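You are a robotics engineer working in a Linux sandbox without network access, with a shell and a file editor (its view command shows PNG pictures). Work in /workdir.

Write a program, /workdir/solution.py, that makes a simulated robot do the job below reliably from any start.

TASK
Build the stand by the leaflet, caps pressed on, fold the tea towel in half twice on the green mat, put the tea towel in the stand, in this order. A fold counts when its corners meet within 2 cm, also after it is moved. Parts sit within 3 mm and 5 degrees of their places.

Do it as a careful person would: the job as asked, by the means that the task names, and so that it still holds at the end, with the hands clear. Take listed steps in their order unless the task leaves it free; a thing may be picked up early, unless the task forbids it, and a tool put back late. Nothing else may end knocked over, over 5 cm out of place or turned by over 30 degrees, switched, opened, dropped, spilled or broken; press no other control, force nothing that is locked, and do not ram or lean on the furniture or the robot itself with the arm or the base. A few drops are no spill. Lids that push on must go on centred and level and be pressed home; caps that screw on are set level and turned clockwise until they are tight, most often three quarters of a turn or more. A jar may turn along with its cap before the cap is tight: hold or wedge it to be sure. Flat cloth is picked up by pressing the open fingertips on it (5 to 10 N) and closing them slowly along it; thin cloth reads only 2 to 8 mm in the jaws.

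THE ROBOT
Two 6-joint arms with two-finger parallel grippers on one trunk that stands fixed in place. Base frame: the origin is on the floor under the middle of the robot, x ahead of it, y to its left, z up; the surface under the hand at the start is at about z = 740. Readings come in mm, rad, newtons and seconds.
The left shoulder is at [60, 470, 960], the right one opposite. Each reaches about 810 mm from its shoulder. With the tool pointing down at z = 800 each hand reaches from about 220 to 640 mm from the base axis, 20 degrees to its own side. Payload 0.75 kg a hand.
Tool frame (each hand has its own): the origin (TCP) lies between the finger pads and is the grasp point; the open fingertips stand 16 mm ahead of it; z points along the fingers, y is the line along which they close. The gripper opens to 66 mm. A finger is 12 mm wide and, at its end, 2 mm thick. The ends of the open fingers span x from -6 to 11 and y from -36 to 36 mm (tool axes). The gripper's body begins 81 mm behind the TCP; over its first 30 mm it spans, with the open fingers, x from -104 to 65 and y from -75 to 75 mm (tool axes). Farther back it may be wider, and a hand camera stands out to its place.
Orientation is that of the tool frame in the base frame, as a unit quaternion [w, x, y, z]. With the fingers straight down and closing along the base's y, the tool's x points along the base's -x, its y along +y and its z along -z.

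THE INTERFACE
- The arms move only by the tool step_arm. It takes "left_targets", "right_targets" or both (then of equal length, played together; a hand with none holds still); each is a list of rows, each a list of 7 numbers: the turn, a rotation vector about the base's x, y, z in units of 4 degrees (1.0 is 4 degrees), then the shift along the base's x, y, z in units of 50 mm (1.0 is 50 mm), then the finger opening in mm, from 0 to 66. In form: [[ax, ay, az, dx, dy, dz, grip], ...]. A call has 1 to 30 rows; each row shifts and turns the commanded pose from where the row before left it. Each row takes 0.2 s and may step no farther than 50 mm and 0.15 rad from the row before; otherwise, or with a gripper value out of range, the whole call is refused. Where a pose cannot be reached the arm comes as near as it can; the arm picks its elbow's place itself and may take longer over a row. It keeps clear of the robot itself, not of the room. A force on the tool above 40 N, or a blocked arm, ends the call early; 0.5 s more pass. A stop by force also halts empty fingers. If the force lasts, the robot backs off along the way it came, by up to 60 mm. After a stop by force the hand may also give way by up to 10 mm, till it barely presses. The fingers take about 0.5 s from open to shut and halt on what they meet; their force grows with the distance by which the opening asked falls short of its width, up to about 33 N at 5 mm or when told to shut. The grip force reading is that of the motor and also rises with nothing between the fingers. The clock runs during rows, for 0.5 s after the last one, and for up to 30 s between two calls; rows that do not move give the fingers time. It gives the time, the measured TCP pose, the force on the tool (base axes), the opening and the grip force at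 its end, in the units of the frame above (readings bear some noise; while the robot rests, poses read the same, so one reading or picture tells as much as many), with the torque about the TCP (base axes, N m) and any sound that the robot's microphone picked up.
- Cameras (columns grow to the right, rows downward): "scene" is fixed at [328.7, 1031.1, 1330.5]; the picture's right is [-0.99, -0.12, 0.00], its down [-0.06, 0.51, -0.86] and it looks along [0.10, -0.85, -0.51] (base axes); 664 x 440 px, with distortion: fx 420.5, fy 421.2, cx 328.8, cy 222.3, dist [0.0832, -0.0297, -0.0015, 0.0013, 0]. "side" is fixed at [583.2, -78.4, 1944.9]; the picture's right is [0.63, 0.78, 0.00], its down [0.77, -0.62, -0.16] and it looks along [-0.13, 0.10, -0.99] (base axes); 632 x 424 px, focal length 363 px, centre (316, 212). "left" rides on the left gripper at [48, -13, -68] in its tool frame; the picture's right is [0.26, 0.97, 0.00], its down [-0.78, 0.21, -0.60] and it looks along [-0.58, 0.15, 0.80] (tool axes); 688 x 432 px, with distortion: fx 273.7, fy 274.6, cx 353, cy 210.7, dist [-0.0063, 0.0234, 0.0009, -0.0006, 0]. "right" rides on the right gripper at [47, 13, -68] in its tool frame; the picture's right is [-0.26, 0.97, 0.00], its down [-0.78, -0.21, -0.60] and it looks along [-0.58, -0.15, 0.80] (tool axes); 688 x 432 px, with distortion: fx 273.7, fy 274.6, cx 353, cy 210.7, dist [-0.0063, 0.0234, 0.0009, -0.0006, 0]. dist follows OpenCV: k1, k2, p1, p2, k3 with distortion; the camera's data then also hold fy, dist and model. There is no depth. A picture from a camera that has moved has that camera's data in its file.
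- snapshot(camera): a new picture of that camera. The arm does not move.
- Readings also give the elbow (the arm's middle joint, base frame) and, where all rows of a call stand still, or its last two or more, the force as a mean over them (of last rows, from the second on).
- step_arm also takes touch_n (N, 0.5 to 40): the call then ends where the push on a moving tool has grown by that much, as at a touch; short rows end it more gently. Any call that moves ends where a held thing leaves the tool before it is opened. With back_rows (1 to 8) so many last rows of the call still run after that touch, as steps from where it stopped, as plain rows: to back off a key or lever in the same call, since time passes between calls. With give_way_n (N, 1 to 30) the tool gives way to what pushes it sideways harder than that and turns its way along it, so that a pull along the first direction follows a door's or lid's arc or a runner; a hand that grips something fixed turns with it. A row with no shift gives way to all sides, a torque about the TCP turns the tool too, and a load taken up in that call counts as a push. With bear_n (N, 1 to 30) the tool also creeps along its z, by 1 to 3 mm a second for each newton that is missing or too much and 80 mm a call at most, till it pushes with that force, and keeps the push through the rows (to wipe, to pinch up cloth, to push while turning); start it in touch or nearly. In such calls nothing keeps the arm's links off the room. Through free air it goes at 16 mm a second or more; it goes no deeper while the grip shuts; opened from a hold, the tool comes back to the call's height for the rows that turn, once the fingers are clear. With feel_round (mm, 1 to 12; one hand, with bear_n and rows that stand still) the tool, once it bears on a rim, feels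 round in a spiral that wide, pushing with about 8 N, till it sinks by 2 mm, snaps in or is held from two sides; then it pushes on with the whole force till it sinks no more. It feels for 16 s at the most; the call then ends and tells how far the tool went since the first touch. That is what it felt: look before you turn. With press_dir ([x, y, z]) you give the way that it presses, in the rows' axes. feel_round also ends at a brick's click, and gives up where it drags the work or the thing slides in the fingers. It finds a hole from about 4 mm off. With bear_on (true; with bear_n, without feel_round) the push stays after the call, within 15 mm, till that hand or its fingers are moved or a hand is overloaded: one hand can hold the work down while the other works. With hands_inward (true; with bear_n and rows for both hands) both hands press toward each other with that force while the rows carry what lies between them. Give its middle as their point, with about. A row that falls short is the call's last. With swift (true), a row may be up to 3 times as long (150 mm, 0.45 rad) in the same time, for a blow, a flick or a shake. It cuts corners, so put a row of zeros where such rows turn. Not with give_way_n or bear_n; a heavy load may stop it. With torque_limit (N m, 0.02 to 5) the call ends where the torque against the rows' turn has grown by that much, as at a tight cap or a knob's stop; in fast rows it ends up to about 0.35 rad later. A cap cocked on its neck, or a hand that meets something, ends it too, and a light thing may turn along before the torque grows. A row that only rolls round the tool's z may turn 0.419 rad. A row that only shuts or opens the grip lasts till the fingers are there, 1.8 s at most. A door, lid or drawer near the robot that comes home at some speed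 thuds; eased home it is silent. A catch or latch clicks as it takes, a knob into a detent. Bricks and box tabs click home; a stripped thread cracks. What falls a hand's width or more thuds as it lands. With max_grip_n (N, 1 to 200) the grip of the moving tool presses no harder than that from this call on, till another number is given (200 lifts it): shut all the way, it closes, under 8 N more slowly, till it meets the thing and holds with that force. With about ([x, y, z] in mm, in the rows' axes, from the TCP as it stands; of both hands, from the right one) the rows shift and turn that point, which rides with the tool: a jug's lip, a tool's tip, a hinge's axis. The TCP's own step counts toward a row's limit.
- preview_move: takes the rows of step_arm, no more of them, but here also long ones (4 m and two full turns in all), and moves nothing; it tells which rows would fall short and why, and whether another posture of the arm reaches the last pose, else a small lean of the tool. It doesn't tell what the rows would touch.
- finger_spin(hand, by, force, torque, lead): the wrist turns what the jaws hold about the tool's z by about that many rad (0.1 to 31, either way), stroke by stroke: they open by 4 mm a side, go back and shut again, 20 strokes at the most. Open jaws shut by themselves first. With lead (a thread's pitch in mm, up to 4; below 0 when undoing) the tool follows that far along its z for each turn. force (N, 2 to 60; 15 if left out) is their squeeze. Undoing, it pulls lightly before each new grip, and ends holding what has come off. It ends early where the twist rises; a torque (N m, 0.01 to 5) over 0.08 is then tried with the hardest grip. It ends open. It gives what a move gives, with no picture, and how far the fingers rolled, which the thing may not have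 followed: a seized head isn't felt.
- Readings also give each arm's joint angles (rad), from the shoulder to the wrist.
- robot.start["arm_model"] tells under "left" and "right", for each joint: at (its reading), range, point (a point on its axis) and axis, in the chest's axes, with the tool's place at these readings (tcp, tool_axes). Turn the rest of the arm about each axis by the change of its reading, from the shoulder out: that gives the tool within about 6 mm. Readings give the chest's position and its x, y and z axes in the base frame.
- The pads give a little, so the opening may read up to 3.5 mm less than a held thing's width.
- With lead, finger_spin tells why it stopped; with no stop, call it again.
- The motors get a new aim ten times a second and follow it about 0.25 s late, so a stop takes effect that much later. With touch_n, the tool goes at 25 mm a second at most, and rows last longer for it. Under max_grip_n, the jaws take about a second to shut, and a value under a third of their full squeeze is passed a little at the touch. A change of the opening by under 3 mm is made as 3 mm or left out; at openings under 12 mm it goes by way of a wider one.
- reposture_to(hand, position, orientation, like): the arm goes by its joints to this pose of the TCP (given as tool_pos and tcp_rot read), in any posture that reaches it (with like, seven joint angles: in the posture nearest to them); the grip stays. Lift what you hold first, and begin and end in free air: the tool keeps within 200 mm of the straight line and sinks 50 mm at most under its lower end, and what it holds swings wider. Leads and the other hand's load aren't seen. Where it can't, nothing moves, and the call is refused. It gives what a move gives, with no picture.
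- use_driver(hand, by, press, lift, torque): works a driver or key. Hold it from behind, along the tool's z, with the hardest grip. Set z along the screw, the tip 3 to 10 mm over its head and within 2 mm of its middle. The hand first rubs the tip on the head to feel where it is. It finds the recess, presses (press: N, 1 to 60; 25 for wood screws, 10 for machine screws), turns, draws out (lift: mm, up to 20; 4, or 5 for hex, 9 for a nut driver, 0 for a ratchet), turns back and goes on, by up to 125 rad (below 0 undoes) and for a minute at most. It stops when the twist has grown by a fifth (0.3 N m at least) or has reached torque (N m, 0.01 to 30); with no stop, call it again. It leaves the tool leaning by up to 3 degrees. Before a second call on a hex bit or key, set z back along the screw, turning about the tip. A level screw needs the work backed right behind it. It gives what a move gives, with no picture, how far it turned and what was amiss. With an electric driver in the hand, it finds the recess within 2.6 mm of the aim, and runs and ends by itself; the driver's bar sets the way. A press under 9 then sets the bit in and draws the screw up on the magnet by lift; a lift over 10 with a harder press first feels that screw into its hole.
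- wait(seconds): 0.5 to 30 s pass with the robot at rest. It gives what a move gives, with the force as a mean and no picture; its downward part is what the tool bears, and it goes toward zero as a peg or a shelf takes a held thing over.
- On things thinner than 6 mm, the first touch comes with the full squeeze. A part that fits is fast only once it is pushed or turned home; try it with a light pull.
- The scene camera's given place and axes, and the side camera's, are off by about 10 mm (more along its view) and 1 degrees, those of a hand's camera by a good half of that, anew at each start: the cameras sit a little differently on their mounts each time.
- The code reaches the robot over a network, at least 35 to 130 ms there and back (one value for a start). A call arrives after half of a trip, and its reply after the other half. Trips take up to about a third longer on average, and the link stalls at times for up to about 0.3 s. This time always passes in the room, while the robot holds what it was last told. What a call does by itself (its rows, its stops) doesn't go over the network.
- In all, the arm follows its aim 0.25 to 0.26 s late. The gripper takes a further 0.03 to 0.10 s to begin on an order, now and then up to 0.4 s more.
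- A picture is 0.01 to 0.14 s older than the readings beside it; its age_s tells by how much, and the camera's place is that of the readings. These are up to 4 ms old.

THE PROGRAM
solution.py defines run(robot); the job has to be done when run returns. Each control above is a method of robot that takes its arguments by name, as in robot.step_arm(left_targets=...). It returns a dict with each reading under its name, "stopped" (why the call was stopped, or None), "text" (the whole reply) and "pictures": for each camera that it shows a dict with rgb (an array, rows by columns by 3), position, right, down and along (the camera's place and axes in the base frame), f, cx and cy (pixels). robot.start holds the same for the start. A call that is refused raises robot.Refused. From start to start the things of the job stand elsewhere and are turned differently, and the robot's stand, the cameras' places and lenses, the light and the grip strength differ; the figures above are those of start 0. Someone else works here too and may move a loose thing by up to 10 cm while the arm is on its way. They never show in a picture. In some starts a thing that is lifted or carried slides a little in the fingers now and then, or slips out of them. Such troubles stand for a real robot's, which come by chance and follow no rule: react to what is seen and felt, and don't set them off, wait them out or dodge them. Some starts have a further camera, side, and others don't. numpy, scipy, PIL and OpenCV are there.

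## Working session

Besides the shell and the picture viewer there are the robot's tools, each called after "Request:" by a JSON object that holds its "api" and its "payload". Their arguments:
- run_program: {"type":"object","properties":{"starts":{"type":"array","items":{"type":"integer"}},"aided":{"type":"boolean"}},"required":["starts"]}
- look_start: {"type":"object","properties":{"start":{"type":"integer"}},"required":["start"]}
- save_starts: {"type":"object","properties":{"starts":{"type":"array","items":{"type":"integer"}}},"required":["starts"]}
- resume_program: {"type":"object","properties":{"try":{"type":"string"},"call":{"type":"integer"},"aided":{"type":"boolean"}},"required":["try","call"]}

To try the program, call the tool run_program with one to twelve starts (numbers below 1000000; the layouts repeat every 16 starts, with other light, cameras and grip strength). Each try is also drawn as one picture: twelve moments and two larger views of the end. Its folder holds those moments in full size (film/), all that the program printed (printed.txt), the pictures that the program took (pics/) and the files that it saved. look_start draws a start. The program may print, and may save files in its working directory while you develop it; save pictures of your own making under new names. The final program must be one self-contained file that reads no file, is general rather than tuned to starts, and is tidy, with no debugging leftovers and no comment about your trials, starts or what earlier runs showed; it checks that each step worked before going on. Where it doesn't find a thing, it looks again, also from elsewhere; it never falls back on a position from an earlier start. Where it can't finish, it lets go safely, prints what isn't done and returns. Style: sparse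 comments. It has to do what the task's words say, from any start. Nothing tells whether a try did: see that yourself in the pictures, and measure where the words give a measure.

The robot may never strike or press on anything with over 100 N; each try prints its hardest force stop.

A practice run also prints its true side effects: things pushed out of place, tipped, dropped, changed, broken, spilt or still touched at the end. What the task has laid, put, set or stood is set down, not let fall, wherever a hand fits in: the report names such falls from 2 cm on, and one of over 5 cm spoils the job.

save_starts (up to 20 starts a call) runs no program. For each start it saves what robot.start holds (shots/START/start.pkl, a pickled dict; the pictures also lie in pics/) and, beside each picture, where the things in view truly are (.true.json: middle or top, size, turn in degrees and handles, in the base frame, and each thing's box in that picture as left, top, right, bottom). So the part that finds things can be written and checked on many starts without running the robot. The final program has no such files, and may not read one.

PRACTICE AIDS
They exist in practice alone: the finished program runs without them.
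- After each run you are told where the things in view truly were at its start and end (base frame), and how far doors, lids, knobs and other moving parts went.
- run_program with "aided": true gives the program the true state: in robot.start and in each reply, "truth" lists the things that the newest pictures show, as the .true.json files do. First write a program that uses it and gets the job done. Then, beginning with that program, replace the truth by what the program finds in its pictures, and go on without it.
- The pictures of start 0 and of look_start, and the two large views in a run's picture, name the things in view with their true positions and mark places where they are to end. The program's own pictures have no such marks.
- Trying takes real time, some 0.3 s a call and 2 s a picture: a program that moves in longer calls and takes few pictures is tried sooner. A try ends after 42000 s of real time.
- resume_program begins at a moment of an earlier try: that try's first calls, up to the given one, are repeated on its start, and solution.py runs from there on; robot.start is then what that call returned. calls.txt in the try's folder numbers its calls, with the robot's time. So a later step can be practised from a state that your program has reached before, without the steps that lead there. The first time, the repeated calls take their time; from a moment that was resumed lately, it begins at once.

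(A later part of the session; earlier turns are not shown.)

View /workdir/view/a.png

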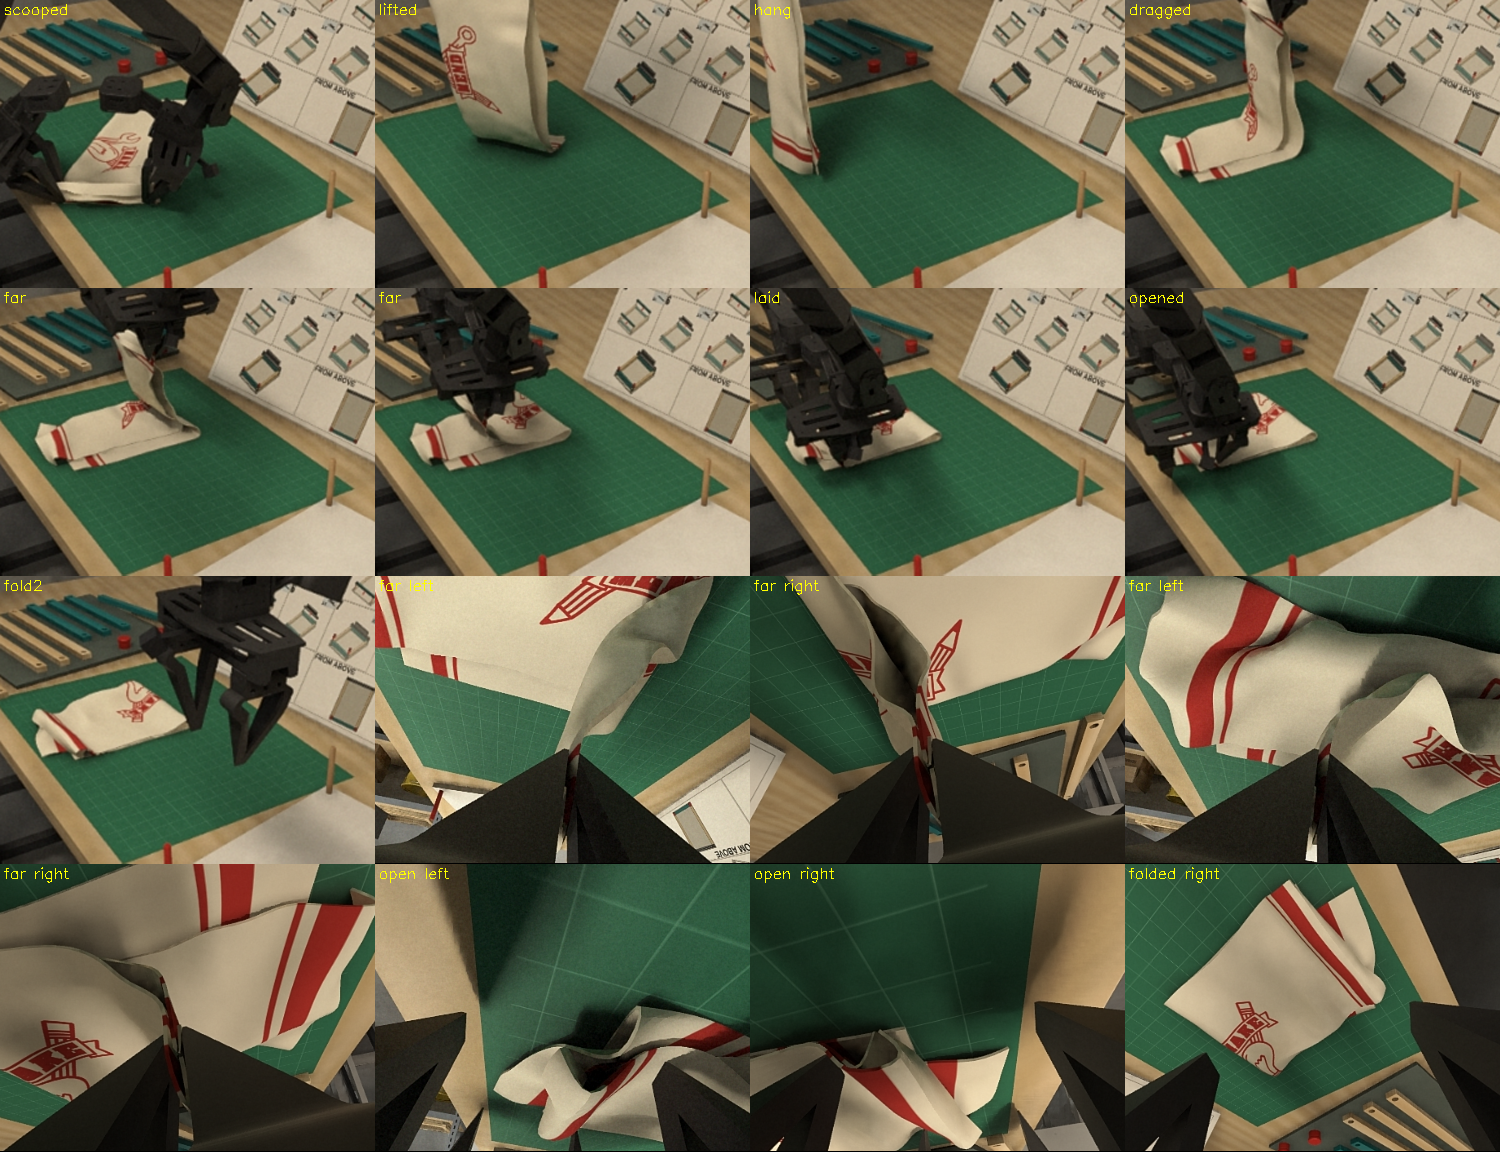

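```bash
cd /workdir
cd dev && cat lib.py | head -70; python3 - <<'E'
import cv2,numpy as np
a=cv2.imread('/workdir/shots/9/pics/000_scene.png'); b=cv2.imread('/workdir/shots/9/pics/000_side.png') 
a=cv2.resize(a,None,fx=1.2,fy=1.2); a=np.clip((a/255.)**0.6*255,0,255).astype(np.uint8)
b=cv2.resize(b,(a.shape[1],a.shape[0])); b=np.clip((b/255.)**0.6*255,0,255).astype(np.uint8)
cv2.imwrite('/workdir/view/a.png',np.hstack([a,b]))
E
```

```text
import sys,glob,types,pickle,numpy as np,cv2
sol=types.ModuleType('sol'); sys.modules['sol']=sol
exec(compile(''.join(open(f).read() for f in sorted(glob.glob('/workdir/src/*.py'))),'/workdir/dev/_all.py','exec'),sol.__dict__)
open('/workdir/dev/_all.py','w').write(''.join(open(f).read() for f in sorted(glob.glob('/workdir/src/*.py'))))
from sol import *
np.set_printoptions(precision=2,suppress=True,linewidth=200)
def start(s): return pickle.load(open(f'/workdir/shots/{s%16}/start.pkl','rb'))
def rundir(r): return glob.glob(f'/workdir/runs/{r}')[0] if '/' not in r else r
def records(r,kind=None):
    out=[]
    with open(rundir(r)+'/log.pkl','rb') as f:
        while True:
            try: e=pickle.load(f)
            except Exception: break
            if kind is None or e[0]==kind: out.append(e)
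    return out
_S0=None
_T={}
def tints(r):
    if r not in _T:
        S=shots(r,'cal',False); _T[r]={}
        for h in ('left','right'):
            Q=[s for s in S if s.arm.name==h]
            if Q:
                for s in Q: s.arm=Q[0].arm
                balance(Q[0].arm,Q,np.array([430,0,741.])); _T[r][h]=Q[0].arm.tint
    return _T[r]
PAL=np.array([[0,0,0],[70,70,70],[255,0,0],[0,200,220],[0,130,0],[220,160,60],[255,255,255]],np.uint8)
def shots(r,tag=None,tint=True):
    global _S0
    _S0=_S0 or start(0); out=[]
    E=records(r,'shot'); last={e[3]:e[5] for e in E}
    for _,n,t,h,pic,err,mount,op,truth in E:
        if not err.any(): err=last[h]
        if tag is not None and not t.startswith(tag): continue
        a=Arm(h,_S0); a.errors=err; a.mount=mount; a.opening=op
        a.tint=tints(r).get(h,a.tint) if tint else a.tint
        s=Shot(pic,a); s.tag=t; s.n=n; s.truth=truth; out.append(s)
    return out
def grid(ims,fn='/workdir/view/a.png',cols=2,scale=1,labels=None):
    ims=[np.ascontiguousarray(i if i.ndim==3 else np.dstack([i]*3)) for i in ims]
    if scale!=1: ims=[cv2.resize(i,None,fx=scale,fy=scale,interpolation=cv2.INTER_AREA if scale<1 else cv2.INTER_CUBIC) for i in ims]
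    H=max(i.shape[0] for i in ims);W=max(i.shape[1] for i in ims)
    out=np.zeros((H*((len(ims)+cols-1)//cols),W*min(cols,len(ims)),3),np.uint8)
    for k,i in enumerate(ims):
        y,x=k//cols*H,k%cols*W; out[y:y+i.shape[0],x:x+i.shape[1]]=i
        if labels: cv2.putText(out,str(labels[k]),(x+3,y+14),0,0.5,(255,255,0),1)
    cv2.imwrite(fn,out[:,:,::-1])
def dots(im,uv,c=(0,255,0),r=1):
    for u in np.reshape(uv,(-1,2)):
        if np.abs(u).max()<3000: cv2.circle(im,(int(round(u[0]*16)),int(round(u[1]*16))),int(r*16),c,-1,cv2.LINE_AA,4)
def truth_things(s):
    import json
    seen={}
    for f in glob.glob(f'/workdir/shots/{s%16}/pics/*.true.json'):
        for t in json.load(open(f))['things']: seen[(t['name'],tuple(t.get('centre',t.get('top'))))]=t
    return list(seen.values())
def overlay(s,things):
    im=s.rgb.copy()
    for t in things:
        if 'centre' not in t or 'yaw' not in t: continue
        T=frame(t['centre'],rz(rad(t['yaw'])))
        if 'slat' in t['name'] and 'board' not in t['name']:
            L=t['size'][0]/2; dots(im,s.project(apply(T,[[a*L,b*9,5.5] for a in(-1,1) for b in (-1,1)]+[[L-10,0,5.5],[10-L,0,5.5]])),(255,0,255))
        if t['name']=='stand':
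            dots(im,s.project(apply(T,[[a*113,b*143,-27.5] for a in(-1,1) for b in (-1,1)]+[[a*100,b*130,z] for a in(-1,1) for b in (-1,1) for z in (-27.5,39.5)])),(0,0,255))
        if t['name']=='dowel cap': dots(im,s.project(apply(T,[[0,0,9.5]])),(0,255,0))
    return im
def peeks(r,cam='scene',box=None): 
    E=[e for e in records(r,'peek') if e[2]==cam]
```

View /workdir/view/a.png

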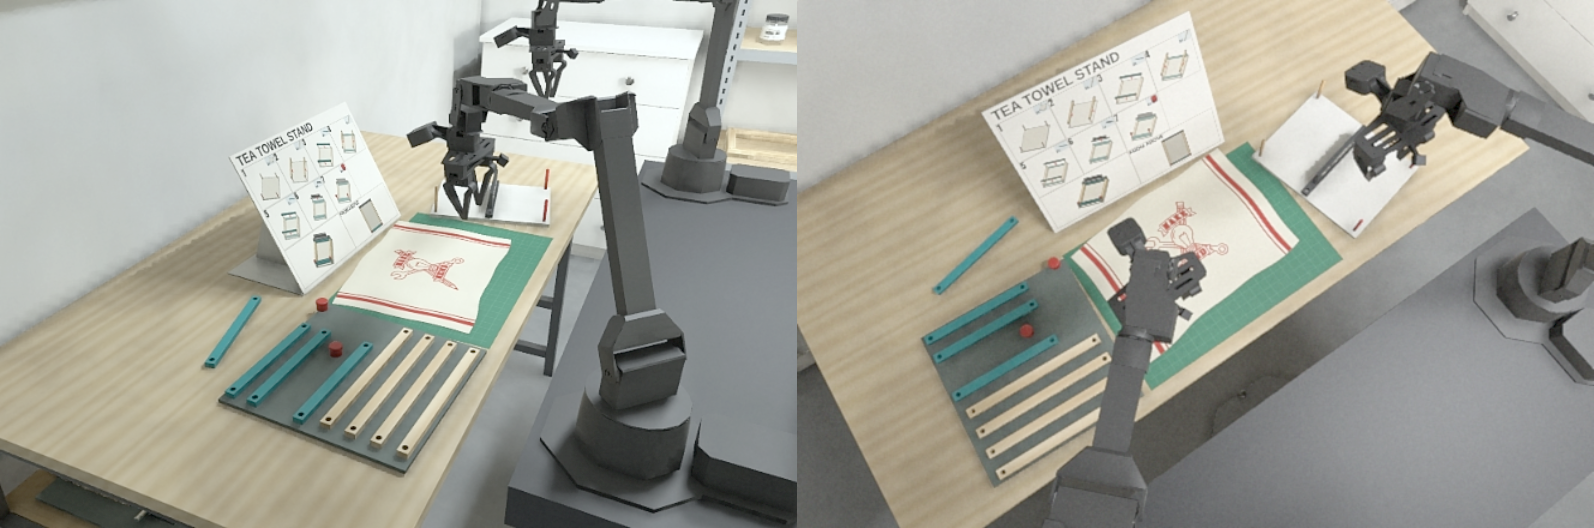

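```bash
cd /workdir/dev && cat > t39.py <<'E'
from lib import *
S=start(9)
def ray(cam,u,v):
    p=S['pictures'][cam]; K=np.array([[p['f'],0,p['cx']],[0,p.get('fy',p['f']),p['cy']],[0,0,1]])
    n=cv2.undistortPoints(np.array([[[u,v]]],float),K,np.array(p.get('dist',[0]*5),float))[0,0]
    return np.array(p['position']),np.array(p['right'])*n[0]+np.array(p['down'])*n[1]+np.array(p['along'])
print(S['pictures']['side']['rgb'].shape,S['pictures']['scene']['rgb'].shape)
H,W=S['pictures']['side']['rgb'].shape[:2]
for z in (740,780,800,820,833):
    out=[]
    for cam,u,v in (('scene',508/1.2,488/1.2),('scene',641/1.2,162/1.2),('side',(1533-797)*W/797,209*H/528),('side',(1180-797)*W/797,450*H/528)):
        o,d=ray(cam,u,v); out.append(o+d*(z-o[2])/d[2])
    print(z,*out)
for cam,u,v in (('scene',415/1.2,528/1.2),('scene',625/1.2,168/1.2),('side',(1526-797)*W/797,151*H/528),('side',(1150-797)*W/797,415*H/528)):
    o,d=ray(cam,u,v); print('table',o+d*(740-o[2])/d[2])
E
python3 t39.py
```

```text
(424, 632, 3) (440, 664, 3)
740 [220.05 492.71 740.  ] [ 236.98 -915.61  740.  ] [ 169.98 -653.33  740.  ] [184.34 249.44 740.  ]
780 [211.46 531.9  780.  ] [ 227.44 -797.75  780.  ] [ 170.75 -623.19  780.  ] [184.62 248.01 780.  ]
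800 [207.16 551.5  800.  ] [ 222.67 -738.82  800.  ] [ 171.14 -608.11  800.  ] [184.75 247.3  800.  ]
820 [202.87 571.1  820.  ] [ 217.9  -679.89  820.  ] [ 171.52 -593.04  820.  ] [184.89 246.58 820.  ]
833 [200.07 583.83 833.  ] [ 214.8  -641.59  833.  ] [ 171.77 -583.24  833.  ] [184.98 246.12 833.  ]
table [307.88 607.56 740.  ]
table [ 271.25 -845.62  740.  ]
table [ 280.89 -739.05  740.  ]
table [270.9  260.97 740.  ]
```

```bash
cd /workdir
cat dev/e30.py; cd dev; ./lg.sh "on end|SCOOP|lifted [0-9]|TRIAL|trial|scooped|onend" 055 057 058 059 060 061 062 063 | cut -c1-190
```

```text
SOURCES = {12: '044_start12', 5: '044_start5', 9: '045_start9', 2: '045_start2', 7: '045_start7'}
def source():
    import os
    return SOURCES[int(os.path.basename(os.getcwd()).split('start')[1].split('_')[0])]
SETS = [(36, 1.0, 3.2, 7), (36, 0.5, 2, 10), (30, 1.0, 4, 10), (42, 1.2, 5, 10), (48, 1.2, 5, 10), (48, 1.45, 13, 10), (56, 1.2, 5, 10), (36, 1.2, 5, 14)]
def run(robot):
    try:
        job = resumed_cloth(Folder, robot, source())
        edge = [e for e in log_of(source()) if e[0] == 'edge'][-1][1]
        side = 1 if job.mat[1, 3] > -45 else -1
        lead, rear = job.arms[::side]
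        turned = frame([job.mat[0, 3] - 6, 8 if side > 0 else -20, CLOTH], rz(side * rad(46)))
        job.slide(edge @ frame([-HALF_WIDTH, 0, 0]), turned, {arm: np.array([0, arm.side * 140, 0]) for arm in job.arms})
        peek(job, 'turned')
        out, half = job.measure_end(lead, turned @ frame([0, side * TOWEL[1], 0], rz(side * np.pi / 2)))
        near = out @ HALF_TURN
        job.rest(lead)
        k = [0, 3] if side > 0 else [1, 2]
        c0 = peek(job, 'ref')[k]
        c0 = apply(inverse(near), c0); ref = np.array([c0[:, 0].min(), side * (side * c0[:, 1]).max(), 0])
        watch(job, rear, apply(near, [15, side * half, 8]), bearing(near[:, 0]) + side * np.pi / 2, 215, 52)
        for n, (w, layer, tilt, force) in enumerate(SETS):
            P.update(layer=layer, tilt=tilt, force=force)
            c = apply(inverse(near), peek(job, 'before%d' % n)[k]) - ref
            spot = apply(near, [c[:, 0].min(), side * (half - 12) + side * (side * c[:, 1]).min(), 0])
            heading, inward = bearing(near[:, 0]) - side * np.pi / 2, near[:3, 0]
            try:
                job.scoop({lead: (spot, heading, rad(28))}, inward, w, 2)
            except Trouble as t:
                say(t)
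            d = apply(inverse(near), peek(job, 'up%d' % n)[k]) - apply(inverse(near), tips(lead))
            say('TRIAL', n, (w, layer, tilt, force), 'before', c.round().ravel(), 'open', lead.opening, 'from tips', d.round().ravel())
            at = spot + (w - 7) * inward
            job.move(lead, tip_pose(at + 3 * UP, heading, rad(28)), speed=40)
            job.follow({lead: [tip_pose(at - 25 * inward + 3 * UP, heading, rad(28))]}, speed=25, grips={lead: 50})
            job.move(lead, tip_pose(at - 25 * inward + 60 * UP, heading, rad(28)), speed=100)
        peek(job, 'last')
    except Exception:
        say(traceback.format_exc())
== 055_start9
   on end [ 0.56 -0.83  1.82] [0.96 1.7  2.78]
PEEK 22 onend [[435,208,741],[638,-101,741],[644,-99,742],[433,200,744]] gaps [-2,-8,3] [6,2,1]
SCOOP [ 2.4  -7.    7.1  14.8   0.73  0.01  1.39] [ 3.6   2.1   8.5   6.   -2.12  8.27  2.85]
PEEK 25 scooped [[448,185,757],[633,-101,741],[638,-98,742],[441,180,757]] gaps [-7,-5,0] [5,3,1]
== 057_start9
   on end [ 1.14 -0.41  1.39] [0.07 1.28 2.94]
PEEK 23 onend [[410,207,741],[651,-71,741],[657,-65,742],[405,199,745]] gaps [-5,-8,4] [6,6,1]
SCOOP [ 2.4  -4.8   5.4  16.2   1.94  1.02  0.91] [ 3.3   0.6   7.1   5.7  -7.34 11.02  3.01]
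PEEK 26 scooped [[424,187,757],[643,-71,741],[648,-66,742],[418,181,757]] gaps [-6,-6,0] [5,5,1]
== 058_start12
   on end [ 2.14 -2.75  2.17] [ 0.55  0.13 -0.8 ]
PEEK 24 onend [[661,48,743],[404,-219,741],[407,-221,742],[660,40,743]] gaps [-1,-8,0] [3,-2,1]
SCOOP [ 0.6   0.5  -9.5   4.1  -6.26 -8.84  0.81] [ 1.7  -6.4  -6.   13.    0.66 -0.32 -1.23]
PEEK 27 scooped [[661,48,743],[417,-196,741],[420,-197,751],[660,40,743]] gaps [-1,-8,0] [3,-1,10]
   STOP stopped in row 3 (left hand): the held thing left the tool; the commanded pose is now the measured one []
    raise Trouble(f'a move was stopped: {stopped}')
<run_path>.Trouble: a move was stopped: stopped in row 3 (left hand): the held thing left the tool; the commanded pose is now the measured one
== 059_start7
    raise Trouble(f'the {arm.name} arm cannot reach {pose[:3, 3].round()}')
<run_path>.Trouble: the left arm cannot reach [ 254. -173.  772.]
== 060_start12
   STOP None ['left hand out of reach, approached as far as the arm can: row 17 (row 17: the arm would meet the other arm; short by 4.0 mm and 0.0 rad)']
== 061_start12
    raise Trouble(f'the {arm.name} arm cannot reach {pose[:3, 3].round()}')
<run_path>.Trouble: the left arm cannot reach [ 292. -161.  759.]
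== 062_start12
   on end [ 1.95 -1.17 -0.83  0.22] [-0.86 -0.32  0.3  -0.07]
PEEK 23 onend [[658,69,743],[389,-214,741],[382,-219,741],[657,59,743]] gaps [-1,-10,0] [-7,-5,0]
SCOOP [ 1.7  -4.4  -4.2  13.1   0.65  0.49  1.19] [  6.5   -2.    -7.9   13.   -13.65  -8.23   1.65]
PEEK 26 scooped [[652,65,743],[398,-196,740],[394,-193,756],[650,55,743]] gaps [-2,-10,0] [-4,3,16]
   lifted 1.7 1.7
== 063_start12
   on end [-0.57  0.35 -0.8   0.26]
SCOOP [ 2.7  -3.5  -4.5  15.   -2.32 -4.65  0.86]
PEEK 28 scooped [[658,68,743],[405,-191,744],[409,-192,749],[658,60,743]] gaps [0,-8,0] [4,-1,5]
   lifted 2.5
TRIAL 0 (36, 1.0, 3.2, 7) before [0. 5. 0. 1. 0. 1.] open 2.5 from tips [  7. -14.  -0.   8. -17.   5.]
   on end [ 0.48  1.07 -0.61  0.53]
SCOOP [11.6  -5.1  -6.8  20.2  -2.44 -4.54  0.72]
PEEK 47 scooped [[658,68,743],[399,-185,755],[415,-200,764],[657,59,743]] gaps [-1,-9,0] [16,-15,9]
   lifted 10.1
TRIAL 1 (36, 0.5, 2, 10) before [ 6. 13.  6.  9. -4.  9.] open 10.1 from tips [  6. -13.  11.   1. -36.  20.]
   on end [-2.97 -2.16 -0.87 -0.29]
SCOOP [ 6.7  -7.2  -6.6  18.8  -3.9  -3.89  0.77]
PEEK 67 scooped [[658,68,743],[403,-195,746],[403,-193,761],[657,59,743]] gaps [-1,-9,0] [0,2,15]
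   lifted 2.3
TRIAL 2 (30, 1.0, 4, 10) before [ 3. 10. 11.  0. -1. 12.] open 2.3 from tips [  7. -19.   3.   6. -20.  14.]
   on end [ 0.71  0.79 -0.96  0.43]
SCOOP [ 3.6  -6.5  -5.7  18.4  -2.89 -4.14  0.61]
PEEK 86 scooped [[658,68,743],[404,-186,763],[415,-189,774],[657,57,743]] gaps [-1,-11,0] [11,-3,11]
   lifted 2.7
TRIAL 3 (42, 1.2, 5, 10) before [ 1. 11.  6. -0.  2.  8.] open 2.7 from tips [  4. -17.  18.   7. -27.  28.]
   on end [ 1.43  0.15 -1.02  0.41]
SCOOP [ 3.4  -5.6  -6.2  19.   -1.27 -6.02  0.64]
PEEK 105 scooped [[658,68,743],[419,-186,749],[431,-193,770],[656,57,743]] gaps [-2,-11,0] [12,-7,21]
   lifted 3.2
TRIAL 4 (48, 1.2, 5, 10) before [ 7.  0.  8.  2.  3. 18.] open 3.2 from tips [  6. -18.   5.   9. -33.  27.]
   on end [ 0.98  0.35 -1.07  0.49]
SCOOP [  9.3  -16.9  -17.8   29.6   -8.99 -14.14   0.27]
PEEK 124 scooped [[656,67,743],[410,-198,741],[410,-206,770],[655,56,743]] gaps [-1,-11,0] [0,-8,29]
   lifted 3.2
TRIAL 5 (48, 1.45, 13, 10) before [ 1.  5.  4.  9. -7. 19.] open 3.2 from tips [  7. -22.  -2.   5. -31.  28.]
   on end [-0.04 -0.12 -1.05  0.16]
SCOOP [ 8.2  -6.5  -7.1  17.8  -3.13 -4.62  0.49]
PEEK 143 scooped [[654,63,744],[427,-184,741],[428,-185,787],[652,51,742]] gaps [-2,-12,-2] [1,-1,46]
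   lifted 3.0
TRIAL 6 (56, 1.2, 5, 10) before [ 4.  1.  0.  2. -8. 18.] open 3.0 from tips [  6. -25.  -2.   6. -25.  44.]
   on end [-0.75 -1.12 -1.2   0.16]
SCOOP [ 8.   -7.1  -7.5  22.2  -2.19 -4.03  1.01]
PEEK 161 scooped [[653,63,744],[410,-207,741],[412,-213,759],[652,50,742]] gaps [-1,-13,-2] [2,-6,18]
   lifted 3.0
TRIAL 7 (36, 1.2, 5, 14) before [ 17.  -3.   0. -11.  -2.  18.] open 3.0 from tips [  5. -26. -16.   8. -24.  17.]
```

```bash
cd /workdir && tail -32 runs/064_start12/calls.txt | cut -c1-120; grep -n "shot\|PEEK" runs/064_start12/log.txt | cut -c1-80 | tail -22; sed -n '/def fold_across/,$p' dev/h_towel_064.py | grep -n "far" | head -20
```

```text
168 275.6 s step_arm
169 275.7 s snapshot
170 276.9 s step_arm
171 280.3 s step_arm
172 280.4 s snapshot
173 282.6 s step_arm
174 284.3 s step_arm
175 284.4 s snapshot
176 284.5 s snapshot
177 284.6 s snapshot
178 287.0 s step_arm
179 287.0 s snapshot
180 287.1 s snapshot
181 287.4 s snapshot
182 289.4 s step_arm
183 289.4 s snapshot
184 291.8 s step_arm
185 292.8 s step_arm
186 292.9 s snapshot
187 292.9 s snapshot
188 293.0 s snapshot
189 295.8 s step_arm
190 295.9 s snapshot
191 296.0 s snapshot
192 296.1 s snapshot
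193 298.6 s step_arm
194 302.4 s step_arm
195 307.8 s step_arm
196 307.9 s snapshot
197 311.1 s step_arm
198 311.1 s snapshot
199 314.3 s step_arm
2:PEEK 4 start [[446,184,743],[456,-215,741],[460,-214,742],[451,179,743]] gaps 
4:PEEK 12 turned [[660,69,743],[392,-213,741],[394,-215,743],[660,61,743]] gaps 
5:   shot 14 right end t 256.2 [ 339.98 -151.04  895.21]
7:PEEK 15 end [[660,69,743],[392,-213,741],[394,-215,743],[660,61,743]] gaps [0,
12:PEEK 25 scooped [[642,65,743],[416,-176,741],[420,-178,743],[639,55,743]] gap
14:PEEK 28 lifted [[525,-66,743],[385,-217,975],[389,-220,990],[522,-76,743]] ga
15:   shot 31 left far t 284.3 [ 306.92 -108.65  878.43]
16:   shot 32 right far t 284.3 [ 402.43 -184.6   876.75]
17:PEEK 33 far [[524,-66,743],[411,-183,860],[415,-186,875],[521,-76,743]] gaps 
19:   shot 35 left far t 287.0 [365.67 -72.95 804.91]
20:   shot 36 right far t 287.0 [ 464.9  -142.72  803.8 ]
21:PEEK 37 far [[524,-66,743],[474,-140,787],[478,-143,802],[521,-76,743]] gaps 
24:PEEK 39 laid [[523,-66,743],[488,-109,752],[491,-113,767],[520,-75,743]] gaps
25:   shot 42 left open t 292.8 [393.18 -23.32 767.69]
26:   shot 43 right open t 292.8 [490.5  -99.   766.68]
27:PEEK 44 half [[524,-67,744],[498,-103,763],[522,-76,756],[520,-75,743]] gaps 
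28:   shot 46 left open t 295.8 [415.38   6.38 768.59]
29:   shot 47 right open t 295.8 [512.82 -70.39 772.48]
30:PEEK 48 opened [[532,-26,744],[518,-66,764],[534,-34,756],[532,-35,743]] gaps
31:PEEK 52 fold2 [[532,-26,743],[519,-65,762],[533,-34,755],[531,-35,743]] gaps 
33:   shot 54 right folded t 311.1 [ 363.42 -130.48  953.66]
28:        far = near @ frame([187, 0, 0])
29:        self.move_together(both(far, (hem - 193, 206 - hem)), speed=80)
31:            self.move_together(both(far, *stops), speed=80)
32:            view = self.cloth([self.shoot(arm, 'far') for arm in self.arms])
33:            corner, share = view.corner(far @ frame([0, side * half, 0]), side, (100, 25), 45)
34:            c = peek(self, 'far'); say('FAR', corner[:3, 3], float(deg(bearing(corner[:, 0]) - bearing(near[:, 0]))), float(share), apply(inverse(near), corner[:3, 3]))  #dev
36:                far = corner @ frame([0, -side * half, 0])
37:        self.move_together(both(far, (-4, 22), (0, P['drop2'])), speed=60)
38:        say('   pinned', *[np.r_[apply(inverse(far), tips(arm)), deg(np.arcsin(arm.pose[2, 1]))] for arm in self.arms]); peek(self, 'laid')  #dev
39:        self.follow(both(far, (P['open2'] / 2 - P['lag2'], P['drop2'])), speed=20, grips=dict.fromkeys(self.arms, P['open2']))
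43:        self.move_together(both(far, (P['open2'] / 2 + P['sweep2'], P['drop2'])), speed=30)
50:        return far, side
```

```bash
cd /workdir && cp dev/h_towel_064.py src/h_towel.py && cat > dev/e31.py <<'E'
# release trials from 064_start12 call 181; phases: (leading finger x, trailing finger x, height, speed)
VARIANTS = {66: [(-57, -57, 14, 60), (-60, -115, 14, 40), (-30, -90, 14, 40), (25, -35, 14, 40)]}
def run(robot):
    try:
        job = resumed_cloth(Folder, robot, '044_start12')
        corner = frame([522.36, -73.1, CLOTH], rz(rad(53.57))); far = corner @ frame([0, 66.9, 0])
        pitches = {job.right: rad(28), job.left: rad(34)}
        def both(x, h):
            return {arm: [over(arm, apply(far, [x, arm.side * (55 + (2 if arm is job.right else 8)), h]), bearing(far[:, 0]) - arm.side * np.pi / 2, pitches[arm])] for arm in job.arms}
        for n, (a, b, h, speed) in enumerate(VARIANTS[run_number()]):
            if abs(job.left.grip - (a - b)) > 1:
                count = int(abs(job.left.grip - (a - b)) / speed * 5) + 1
                start = {arm: arm.goal for arm in job.arms}; end = both((a + b) / 2, h)
                job.follow({arm: [blend(start[arm], end[arm][0], (k + 1) / count) for k in range(count)] for arm in job.arms}, speed=0, grips=dict.fromkeys(job.arms, a - b))
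            else:
                job.follow(both((a + b) / 2, h), speed=speed)
            job.send({arm: [arm.aim] * 2 for arm in job.arms})
            for arm in job.arms: job.shoot(arm, 'open')
            c = peek(job, 'p%d' % n); say('PHASE', n, apply(inverse(corner), c).round().tolist(), *[apply(inverse(far), tips(arm)) for arm in job.arms])
        job.move_together({arm: [raised(arm.pose, 15), leaned(arm, shifted(arm.goal, -110 * arm.goal[:3, 2]))] for arm in job.arms}, speed=80)
        for arm in job.arms: job.rest(arm)
        c = peek(job, 'fold2'); say('PHASE end', apply(inverse(corner), c).round().tolist())
        job.look(job.right, apply(far, [-80, 0, 0]), 0.5, 300, 13, 25, 'open'); job.rest(job.right)
    except Exception:
        say(traceback.format_exc())
E
python3 dev/build.py dev/devtools.py dev/e31.py
cat > dev/t40.py <<'E'
from lib import *
ims=[];lab=[]
for r in sys.argv[2:]:
    for s in shots(r,tint=False):
        if s.tag in sys.argv[1].split(','): ims.append(s.rgb[:270,150:560]); lab.append(r[:3]+' '+s.tag+' '+s.arm.name+str(s.n))
grid(ims,cols=4,labels=lab,scale=0.9)
E
```

```text
(no output)
```

Request:
{"api": "resume_program", "payload": {"try": "064_start12", "call": 181, "aided": true}}

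```text
start 12: the program ran to its end; ended at 322 s after 30 calls; force stops 0; side effects: none; picture: runs/066_start12/film.png
truly, at the start (base frame, mm): stand middle [481.0, -457.0, 779.0], turned -79.0 degrees; long slat middle [315.0, 302.0, 745.0], turned 96.0 degrees; long slat middle [391.0, 348.0, 754.0], turned -82.0 degrees; long slat middle [434.0, 354.0, 754.0], turned -82.0 degrees; long slat middle [476.0, 360.0, 754.0], turned -82.0 degrees; short slat middle [513.0, 406.0, 754.0], turned -82.0 degrees; short slat middle [555.0, 412.0, 754.0], turned -82.0 degrees; short slat middle [597.0, 418.0, 754.0], turned -82.0 degrees; short slat middle [680.0, 393.0, 751.0], turned -69.0 degrees; price board middle [481.0, -457.0, 778.0], turned -79.0 degrees; dowel cap middle [575.0, 238.0, 758.0], turned -51.0 degrees; dowel cap middle [651.0, 239.0, 758.0], turned 46.0 degrees; tea towel middle [481.0, -37.0, 741.0], its own corners [[408.0, 201.0, 757.0], [288.0, -178.0, 741.0], [550.0, -270.0, 741.0], [668.0, 111.0, 741.0]], 100% lying open; green mat top [485.0, -70.0, 740.0], turned -90.0 degrees; stand top [481.0, -457.0, 752.0], turned -79.0 degrees; slat board middle [497.0, 363.0, 744.0], turned -82.0 degrees
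truly, at the end (base frame, mm): stand middle [481.0, -457.0, 779.0], turned -79.0 degrees; long slat middle [315.0, 302.0, 745.0], turned 96.0 degrees; long slat middle [391.0, 348.0, 754.0], turned -82.0 degrees; long slat middle [434.0, 354.0, 754.0], turned -82.0 degrees; long slat middle [476.0, 360.0, 754.0], turned -82.0 degrees; short slat middle [513.0, 406.0, 754.0], turned -82.0 degrees; short slat middle [555.0, 412.0, 754.0], turned -82.0 degrees; short slat middle [597.0, 418.0, 754.0], turned -82.0 degrees; short slat middle [680.0, 393.0, 751.0], turned -69.0 degrees; price board middle [514.0, -644.0, 766.0], turned -169.0 degrees; dowel cap middle [575.0, 238.0, 758.0], turned -51.0 degrees; dowel cap middle [651.0, 239.0, 758.0], turned 46.0 degrees; tea towel middle [403.0, -115.0, 746.0], its own corners [[511.0, -56.0, 743.0], [495.0, -89.0, 756.0], [508.0, -67.0, 752.0], [506.0, -64.0, 743.0]], 27% lying open; green mat top [485.0, -70.0, 740.0], turned -90.0 degrees; stand top [481.0, -457.0, 752.0], turned -79.0 degrees; slat board middle [497.0, 363.0, 744.0], turned -82.0 degrees
```

```bash
cd /workdir/dev && ./lg.sh "PHASE" 066; python3 t40.py open 066_start12
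```

```text
== 066_start12
PHASE 0 [[7.0, 3.0, 2.0], [-52.0, 7.0, 13.0], [-54.0, 2.0, 29.0], [-3.0, 1.0, 2.0]] [-55.97  57.09  18.79] [-59.42 -47.18  15.12]
PHASE 1 [[7.0, 18.0, 2.0], [-71.0, 12.0, 11.0], [-78.0, 9.0, 12.0], [-4.0, 17.0, 2.0]] [-85.08  58.48  14.55] [-88.99 -50.06  17.31]
PHASE 2 [[6.0, 19.0, 2.0], [-44.0, 14.0, 22.0], [-34.0, 20.0, 34.0], [-4.0, 19.0, 2.0]] [-55.72  56.24  17.91] [-61.98 -48.62  13.9 ]
PHASE 3 [[7.0, 19.0, 2.0], [-24.0, 15.0, 3.0], [-1.0, 16.0, 5.0], [-3.0, 19.0, 3.0]] [-4.47 57.78 17.55] [ -9.69 -50.69  12.87]
PHASE end [[7.0, 19.0, 2.0], [-29.0, 13.0, 15.0], [-4.0, 15.0, 11.0], [-2.0, 19.0, 2.0]]
```

View /workdir/view/a.png

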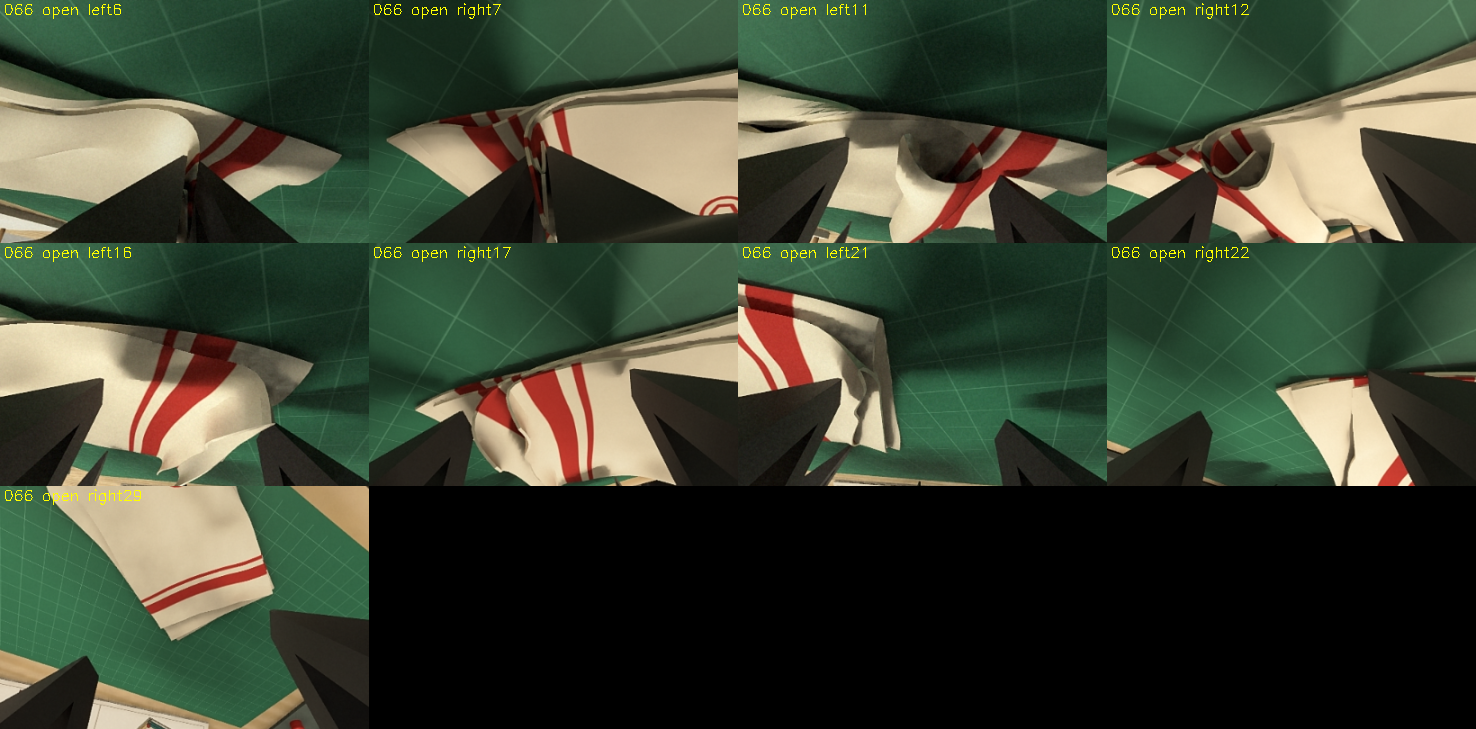

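```bash
cd /workdir/dev && python3 - <<'E'
from lib import *
S={s.n:s for s in shots('066_start12',tint=False)}
def z(n,x,y,w=150,h=130): 
    im=cv2.resize(S[n].rgb[y:y+h,x:x+w],None,fx=3.3,fy=3.3,interpolation=cv2.INTER_CUBIC); return (255*(im/255.)**0.7).astype(np.uint8)
grid([z(7,290,110),z(12,235,125),z(17,245,125),z(16,400,130),z(21,230,110),z(29,290,70)],cols=3)
E
```

```text
(no output)
```

View /workdir/view/a.png

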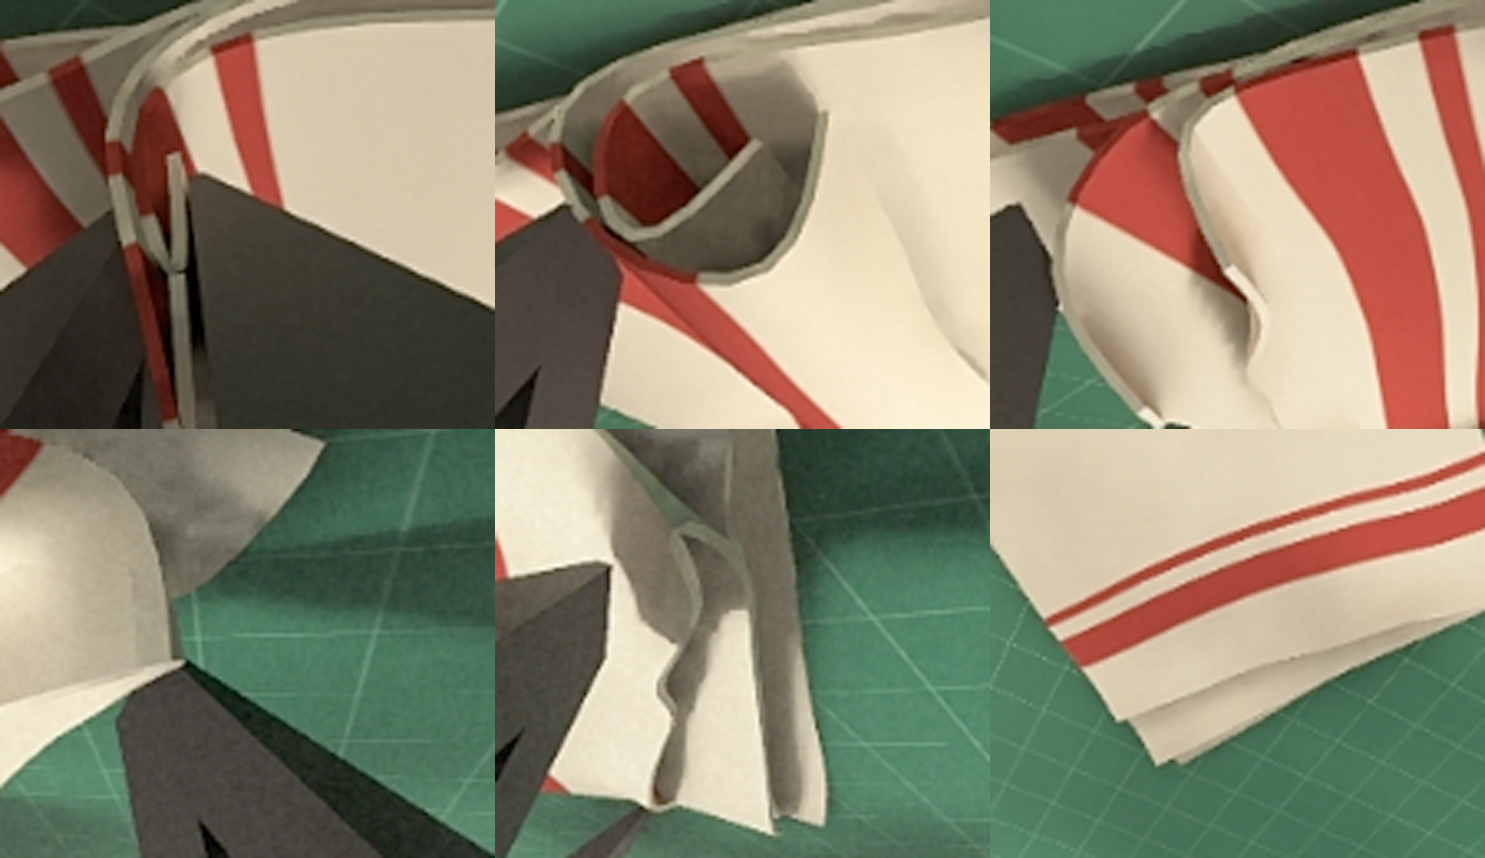

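```bash
cd /workdir
cat > dev/e32.py <<'E'
# squash and roll curves; from 064_start12 call 159
def run(robot):
    try:
        job = resumed_cloth(Folder, robot, '044_start12')
        near = frame([334.6, -180.3, CLOTH], rz(rad(52.07))); inward = near[:3, 0]
        for arm, y, pitch in ((job.right, -30, 28), (job.left, 30, 34)):
            heading = bearing(inward) - arm.side * np.pi / 2
            def pose(x, h, w=0, tilt=0):
                return frame(apply(near, [x, y, h]), spin(np.cross(inward, UP) * rad(tilt))) @ tip_pose(np.zeros(3), heading, rad(pitch))
            def report(*a):
                say('SQ', arm.name, *a, apply(inverse(near), tips(arm)) - apply(inverse(near) @ arm.goal, TIP * UP), 'roll', float(deg(np.arcsin(arm.pose[2, 1]))))
            job.travel(arm, pose(-15, 50), opening=0)
            for x in (-15, 28, 45):
                job.move(arm, pose(x, 15), pose(x, 8), speed=60); job.settle(arm, within=2)
                job.move(arm, pose(x, 0), speed=30)
                for force in (4, 8, 14, 20):
                    job.follow({arm: [pose(x, 0)] * 3}, speed=0, push=-force * UP); report(x, force)
                job.move(arm, pose(x, 15), speed=60)
            job.jaws(arm, 36, 3)
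            for tilt in (-4, -2, 0, 2, 4, 6, 8):
                job.move(arm, pose(11, 15, 36, tilt), pose(11, 8, 36, tilt), speed=60); job.settle(arm, within=2)
                job.move(arm, pose(11, 0, 36, tilt), speed=30)
                job.follow({arm: [pose(11, 0, 36, tilt)] * 3}, speed=0, push=-12 * UP); report('tilt', tilt)
                job.move(arm, pose(11, 15, 36, tilt), speed=60)
            job.rest(arm); peek(job, 'after')
    except Exception:
        say(traceback.format_exc())
E
python3 dev/build.py dev/devtools.py dev/e32.py
```

```text
(no output)
```

Request:
{"api": "resume_program", "payload": {"try": "064_start12", "call": 159, "aided": true}}

```text
start 12: the program ran to its end; ended at 335 s after 61 calls; force stops 0; side effects: none; picture: runs/067_start12/film.png
truly, at the start (base frame, mm): stand middle [481.0, -457.0, 779.0], turned -79.0 degrees; long slat middle [315.0, 302.0, 745.0], turned 96.0 degrees; long slat middle [391.0, 348.0, 754.0], turned -82.0 degrees; long slat middle [434.0, 354.0, 754.0], turned -82.0 degrees; long slat middle [476.0, 360.0, 754.0], turned -82.0 degrees; short slat middle [513.0, 406.0, 754.0], turned -82.0 degrees; short slat middle [555.0, 412.0, 754.0], turned -82.0 degrees; short slat middle [597.0, 418.0, 754.0], turned -82.0 degrees; short slat middle [680.0, 393.0, 751.0], turned -69.0 degrees; price board middle [481.0, -457.0, 778.0], turned -79.0 degrees; dowel cap middle [575.0, 238.0, 758.0], turned -51.0 degrees; dowel cap middle [651.0, 239.0, 758.0], turned 46.0 degrees; tea towel middle [481.0, -37.0, 741.0], its own corners [[408.0, 201.0, 757.0], [288.0, -178.0, 741.0], [550.0, -270.0, 741.0], [668.0, 111.0, 741.0]], 100% lying open; green mat top [485.0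, -70.0, 740.0], turned -90.0 degrees; stand top [481.0, -457.0, 752.0], turned -79.0 degrees; slat board middle [497.0, 363.0, 744.0], turned -82.0 degrees
truly, at the end (base frame, mm): stand middle [481.0, -457.0, 779.0], turned -79.0 degrees; long slat middle [315.0, 302.0, 745.0], turned 96.0 degrees; long slat middle [391.0, 348.0, 754.0], turned -82.0 degrees; long slat middle [434.0, 354.0, 754.0], turned -82.0 degrees; long slat middle [476.0, 360.0, 754.0], turned -82.0 degrees; short slat middle [513.0, 406.0, 754.0], turned -82.0 degrees; short slat middle [555.0, 412.0, 754.0], turned -82.0 degrees; short slat middle [597.0, 418.0, 754.0], turned -82.0 degrees; short slat middle [680.0, 393.0, 751.0], turned -69.0 degrees; price board middle [514.0, -644.0, 766.0], turned -169.0 degrees; dowel cap middle [575.0, 238.0, 758.0], turned -51.0 degrees; dowel cap middle [651.0, 239.0, 758.0], turned 46.0 degrees; tea towel middle [475.0, -36.0, 743.0], its own corners [[660.0, 69.0, 743.0], [388.0, -217.0, 741.0], [389.0, -221.0, 743.0], [660.0, 61.0, 743.0]], 52% lying open; green mat top [485.0, -70.0, 740.0], turned -90.0 degrees; stand top [481.0, -457.0, 752.0], turned -79.0 degrees
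```

```bash
cd /workdir/dev && ./lg.sh "SQ|PEEK" 067
```

```text
== 067_start12
SQ right -15 4 [-0.71  0.41 -1.68] roll 0.05
SQ right -15 8 [-0.71  0.41 -1.68] roll 0.05
SQ right -15 14 [-0.57  0.39 -1.88] roll 0.05
SQ right -15 20 [-0.57  0.39 -2.08] roll 0.04
SQ right 28 4 [ 0.97 -0.11  0.23] roll -0.26
SQ right 28 8 [ 1.18 -0.2  -0.17] roll -0.23
SQ right 28 14 [ 1.35 -0.23 -0.4 ] roll -0.4
SQ right 28 20 [ 1.32 -0.21 -0.62] roll -0.44
SQ right 45 4 [ 1.2  -0.06 -0.13] roll -0.18
SQ right 45 8 [ 1.1  -0.12 -0.18] roll -0.25
SQ right 45 14 [ 1.35 -0.2  -0.48] roll -0.33
SQ right 45 20 [ 1.51 -0.5  -0.91] roll -0.44
SQ right tilt -4 [-0.92 -0.06  0.57] roll 3.94
SQ right tilt -2 [ 0.07 -0.39  0.07] roll 1.95
SQ right tilt 0 [-2.22  1.08 -0.27] roll 0.31
SQ right tilt 2 [-1.64  0.48 -1.05] roll -1.82
SQ right tilt 4 [-2.35  0.39 -0.81] roll -3.66
SQ right tilt 6 [-1.85 -0.26 -0.07] roll -5.69
SQ right tilt 8 [-0.55 -0.28  0.78] roll -7.89
PEEK 59 after [[660,69,743],[388,-217,741],[389,-221,743],[660,61,743]] gaps [0,-8,0] [1,-4,2]
    raise Trouble(f'the {arm.name} arm cannot reach {pose[:3, 3].round()}')
<run_path>.Trouble: the left arm cannot reach [ 300. -172.  759.]
```

```bash
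cd /workdir
head -1 runs/057_start9/log.txt; python3 - <<'E'
s=open('src/h_towel.py').read()
s=s.replace("mu=0.3, outside=7, layer=1.2, tilt=5, drop2=10, lag2=12, sweep2=25","mu=0.0, outside=7, layer=0.5, tilt=3.2, drop2=0, lag2=2")
s=s.replace("scoop2=64, hem2=57","scoop2=36, hem2=28").replace("open2=66","open2=50")
a=s.index("        peek(self, 'half')  #dev"); b=s.index("        peek(self, 'opened')")
s=s[:a]+s[b:]
open('src/h_towel.py','w').write(s)
s=open('dev/e29.py').read().replace("apply(end, [60, 0, 0]), 0.9, 300, 13, 25","apply(end, [-80, 0, 0]), 0.5, 300, 13, 25")
open('dev/e29.py','w').write(s)
E
python3 dev/build.py dev/devtools.py dev/e29.py
```

```text
{'aside': 12, 'ahead': 18, 'roll': 15, 'depth': 7.5, 'scoop2': 36, 'hem2': 28, 'aside2': 12, 'pitch2': 32, 'pitch2l': 28, 'open2': 50, 'lift2': 265, 'lead2': 2, 'taut2': 8}
```

Request:
{"api": "resume_program", "payload": {"try": "044_start12", "call": 144, "aided": true}}

```text
start 12: the program ran to its end; ended at 311 s after 51 calls; force stops 0; side effects: none; picture: runs/068_start12/film.png
truly, at the start (base frame, mm): stand middle [481.0, -457.0, 779.0], turned -79.0 degrees; long slat middle [315.0, 302.0, 745.0], turned 96.0 degrees; long slat middle [391.0, 348.0, 754.0], turned -82.0 degrees; long slat middle [434.0, 354.0, 754.0], turned -82.0 degrees; long slat middle [476.0, 360.0, 754.0], turned -82.0 degrees; short slat middle [513.0, 406.0, 754.0], turned -82.0 degrees; short slat middle [555.0, 412.0, 754.0], turned -82.0 degrees; short slat middle [597.0, 418.0, 754.0], turned -82.0 degrees; short slat middle [680.0, 393.0, 751.0], turned -69.0 degrees; price board middle [481.0, -457.0, 778.0], turned -79.0 degrees; dowel cap middle [575.0, 238.0, 758.0],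 turned -51.0 degrees; dowel cap middle [651.0, 239.0, 758.0], turned 46.0 degrees; tea towel middle [481.0, -37.0, 741.0], its own corners [[408.0, 201.0, 757.0], [288.0, -178.0, 741.0], [550.0, -270.0, 741.0], [668.0, 111.0, 741.0]], 100% lying open; green mat top [485.0, -70.0, 740.0], turned -90.0 degrees; stand top [481.0, -457.0, 752.0], turned -79.0 degrees; slat board middle [497.0, 363.0, 744.0], turned -82.0 degrees
truly, at the end (base frame, mm): stand middle [481.0, -457.0, 779.0], turned -79.0 degrees; long slat middle [315.0, 302.0, 745.0], turned 96.0 degrees; long slat middle [391.0, 348.0, 754.0], turned -82.0 degrees; long slat middle [434.0, 354.0, 754.0], turned -82.0 degrees; long slat middle [476.0, 360.0, 754.0], turned -82.0 degrees; short slat middle [513.0, 406.0, 754.0], turned -82.0 degrees; short slat middle [555.0, 412.0, 754.0], turned -82.0 degrees; short slat middle [597.0, 418.0, 754.0], turned -82.0 degrees; short slat middle [680.0, 393.0, 751.0], turned -69.0 degrees; price board middle [514.0, -644.0, 766.0], turned -169.0 degrees; dowel cap middle [575.0, 238.0, 758.0], turned -51.0 degrees; dowel cap middle [651.0, 239.0, 758.0], turned 46.0 degrees; tea towel middle [420.0, -90.0, 747.0], its own corners [[540.0, -76.0, 744.0], [377.0, -50.0, 765.0], [537.0, -82.0, 759.0], [538.0, -83.0, 743.0]], 27% lying open; green mat top [485.0, -70.0, 740.0], turned -90.0 degrees; stand top [481.0, -457.0, 752.0], turned -79.0 degrees; slat board middle [497.0, 363.0, 744.0], turned -82.0 degrees
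```

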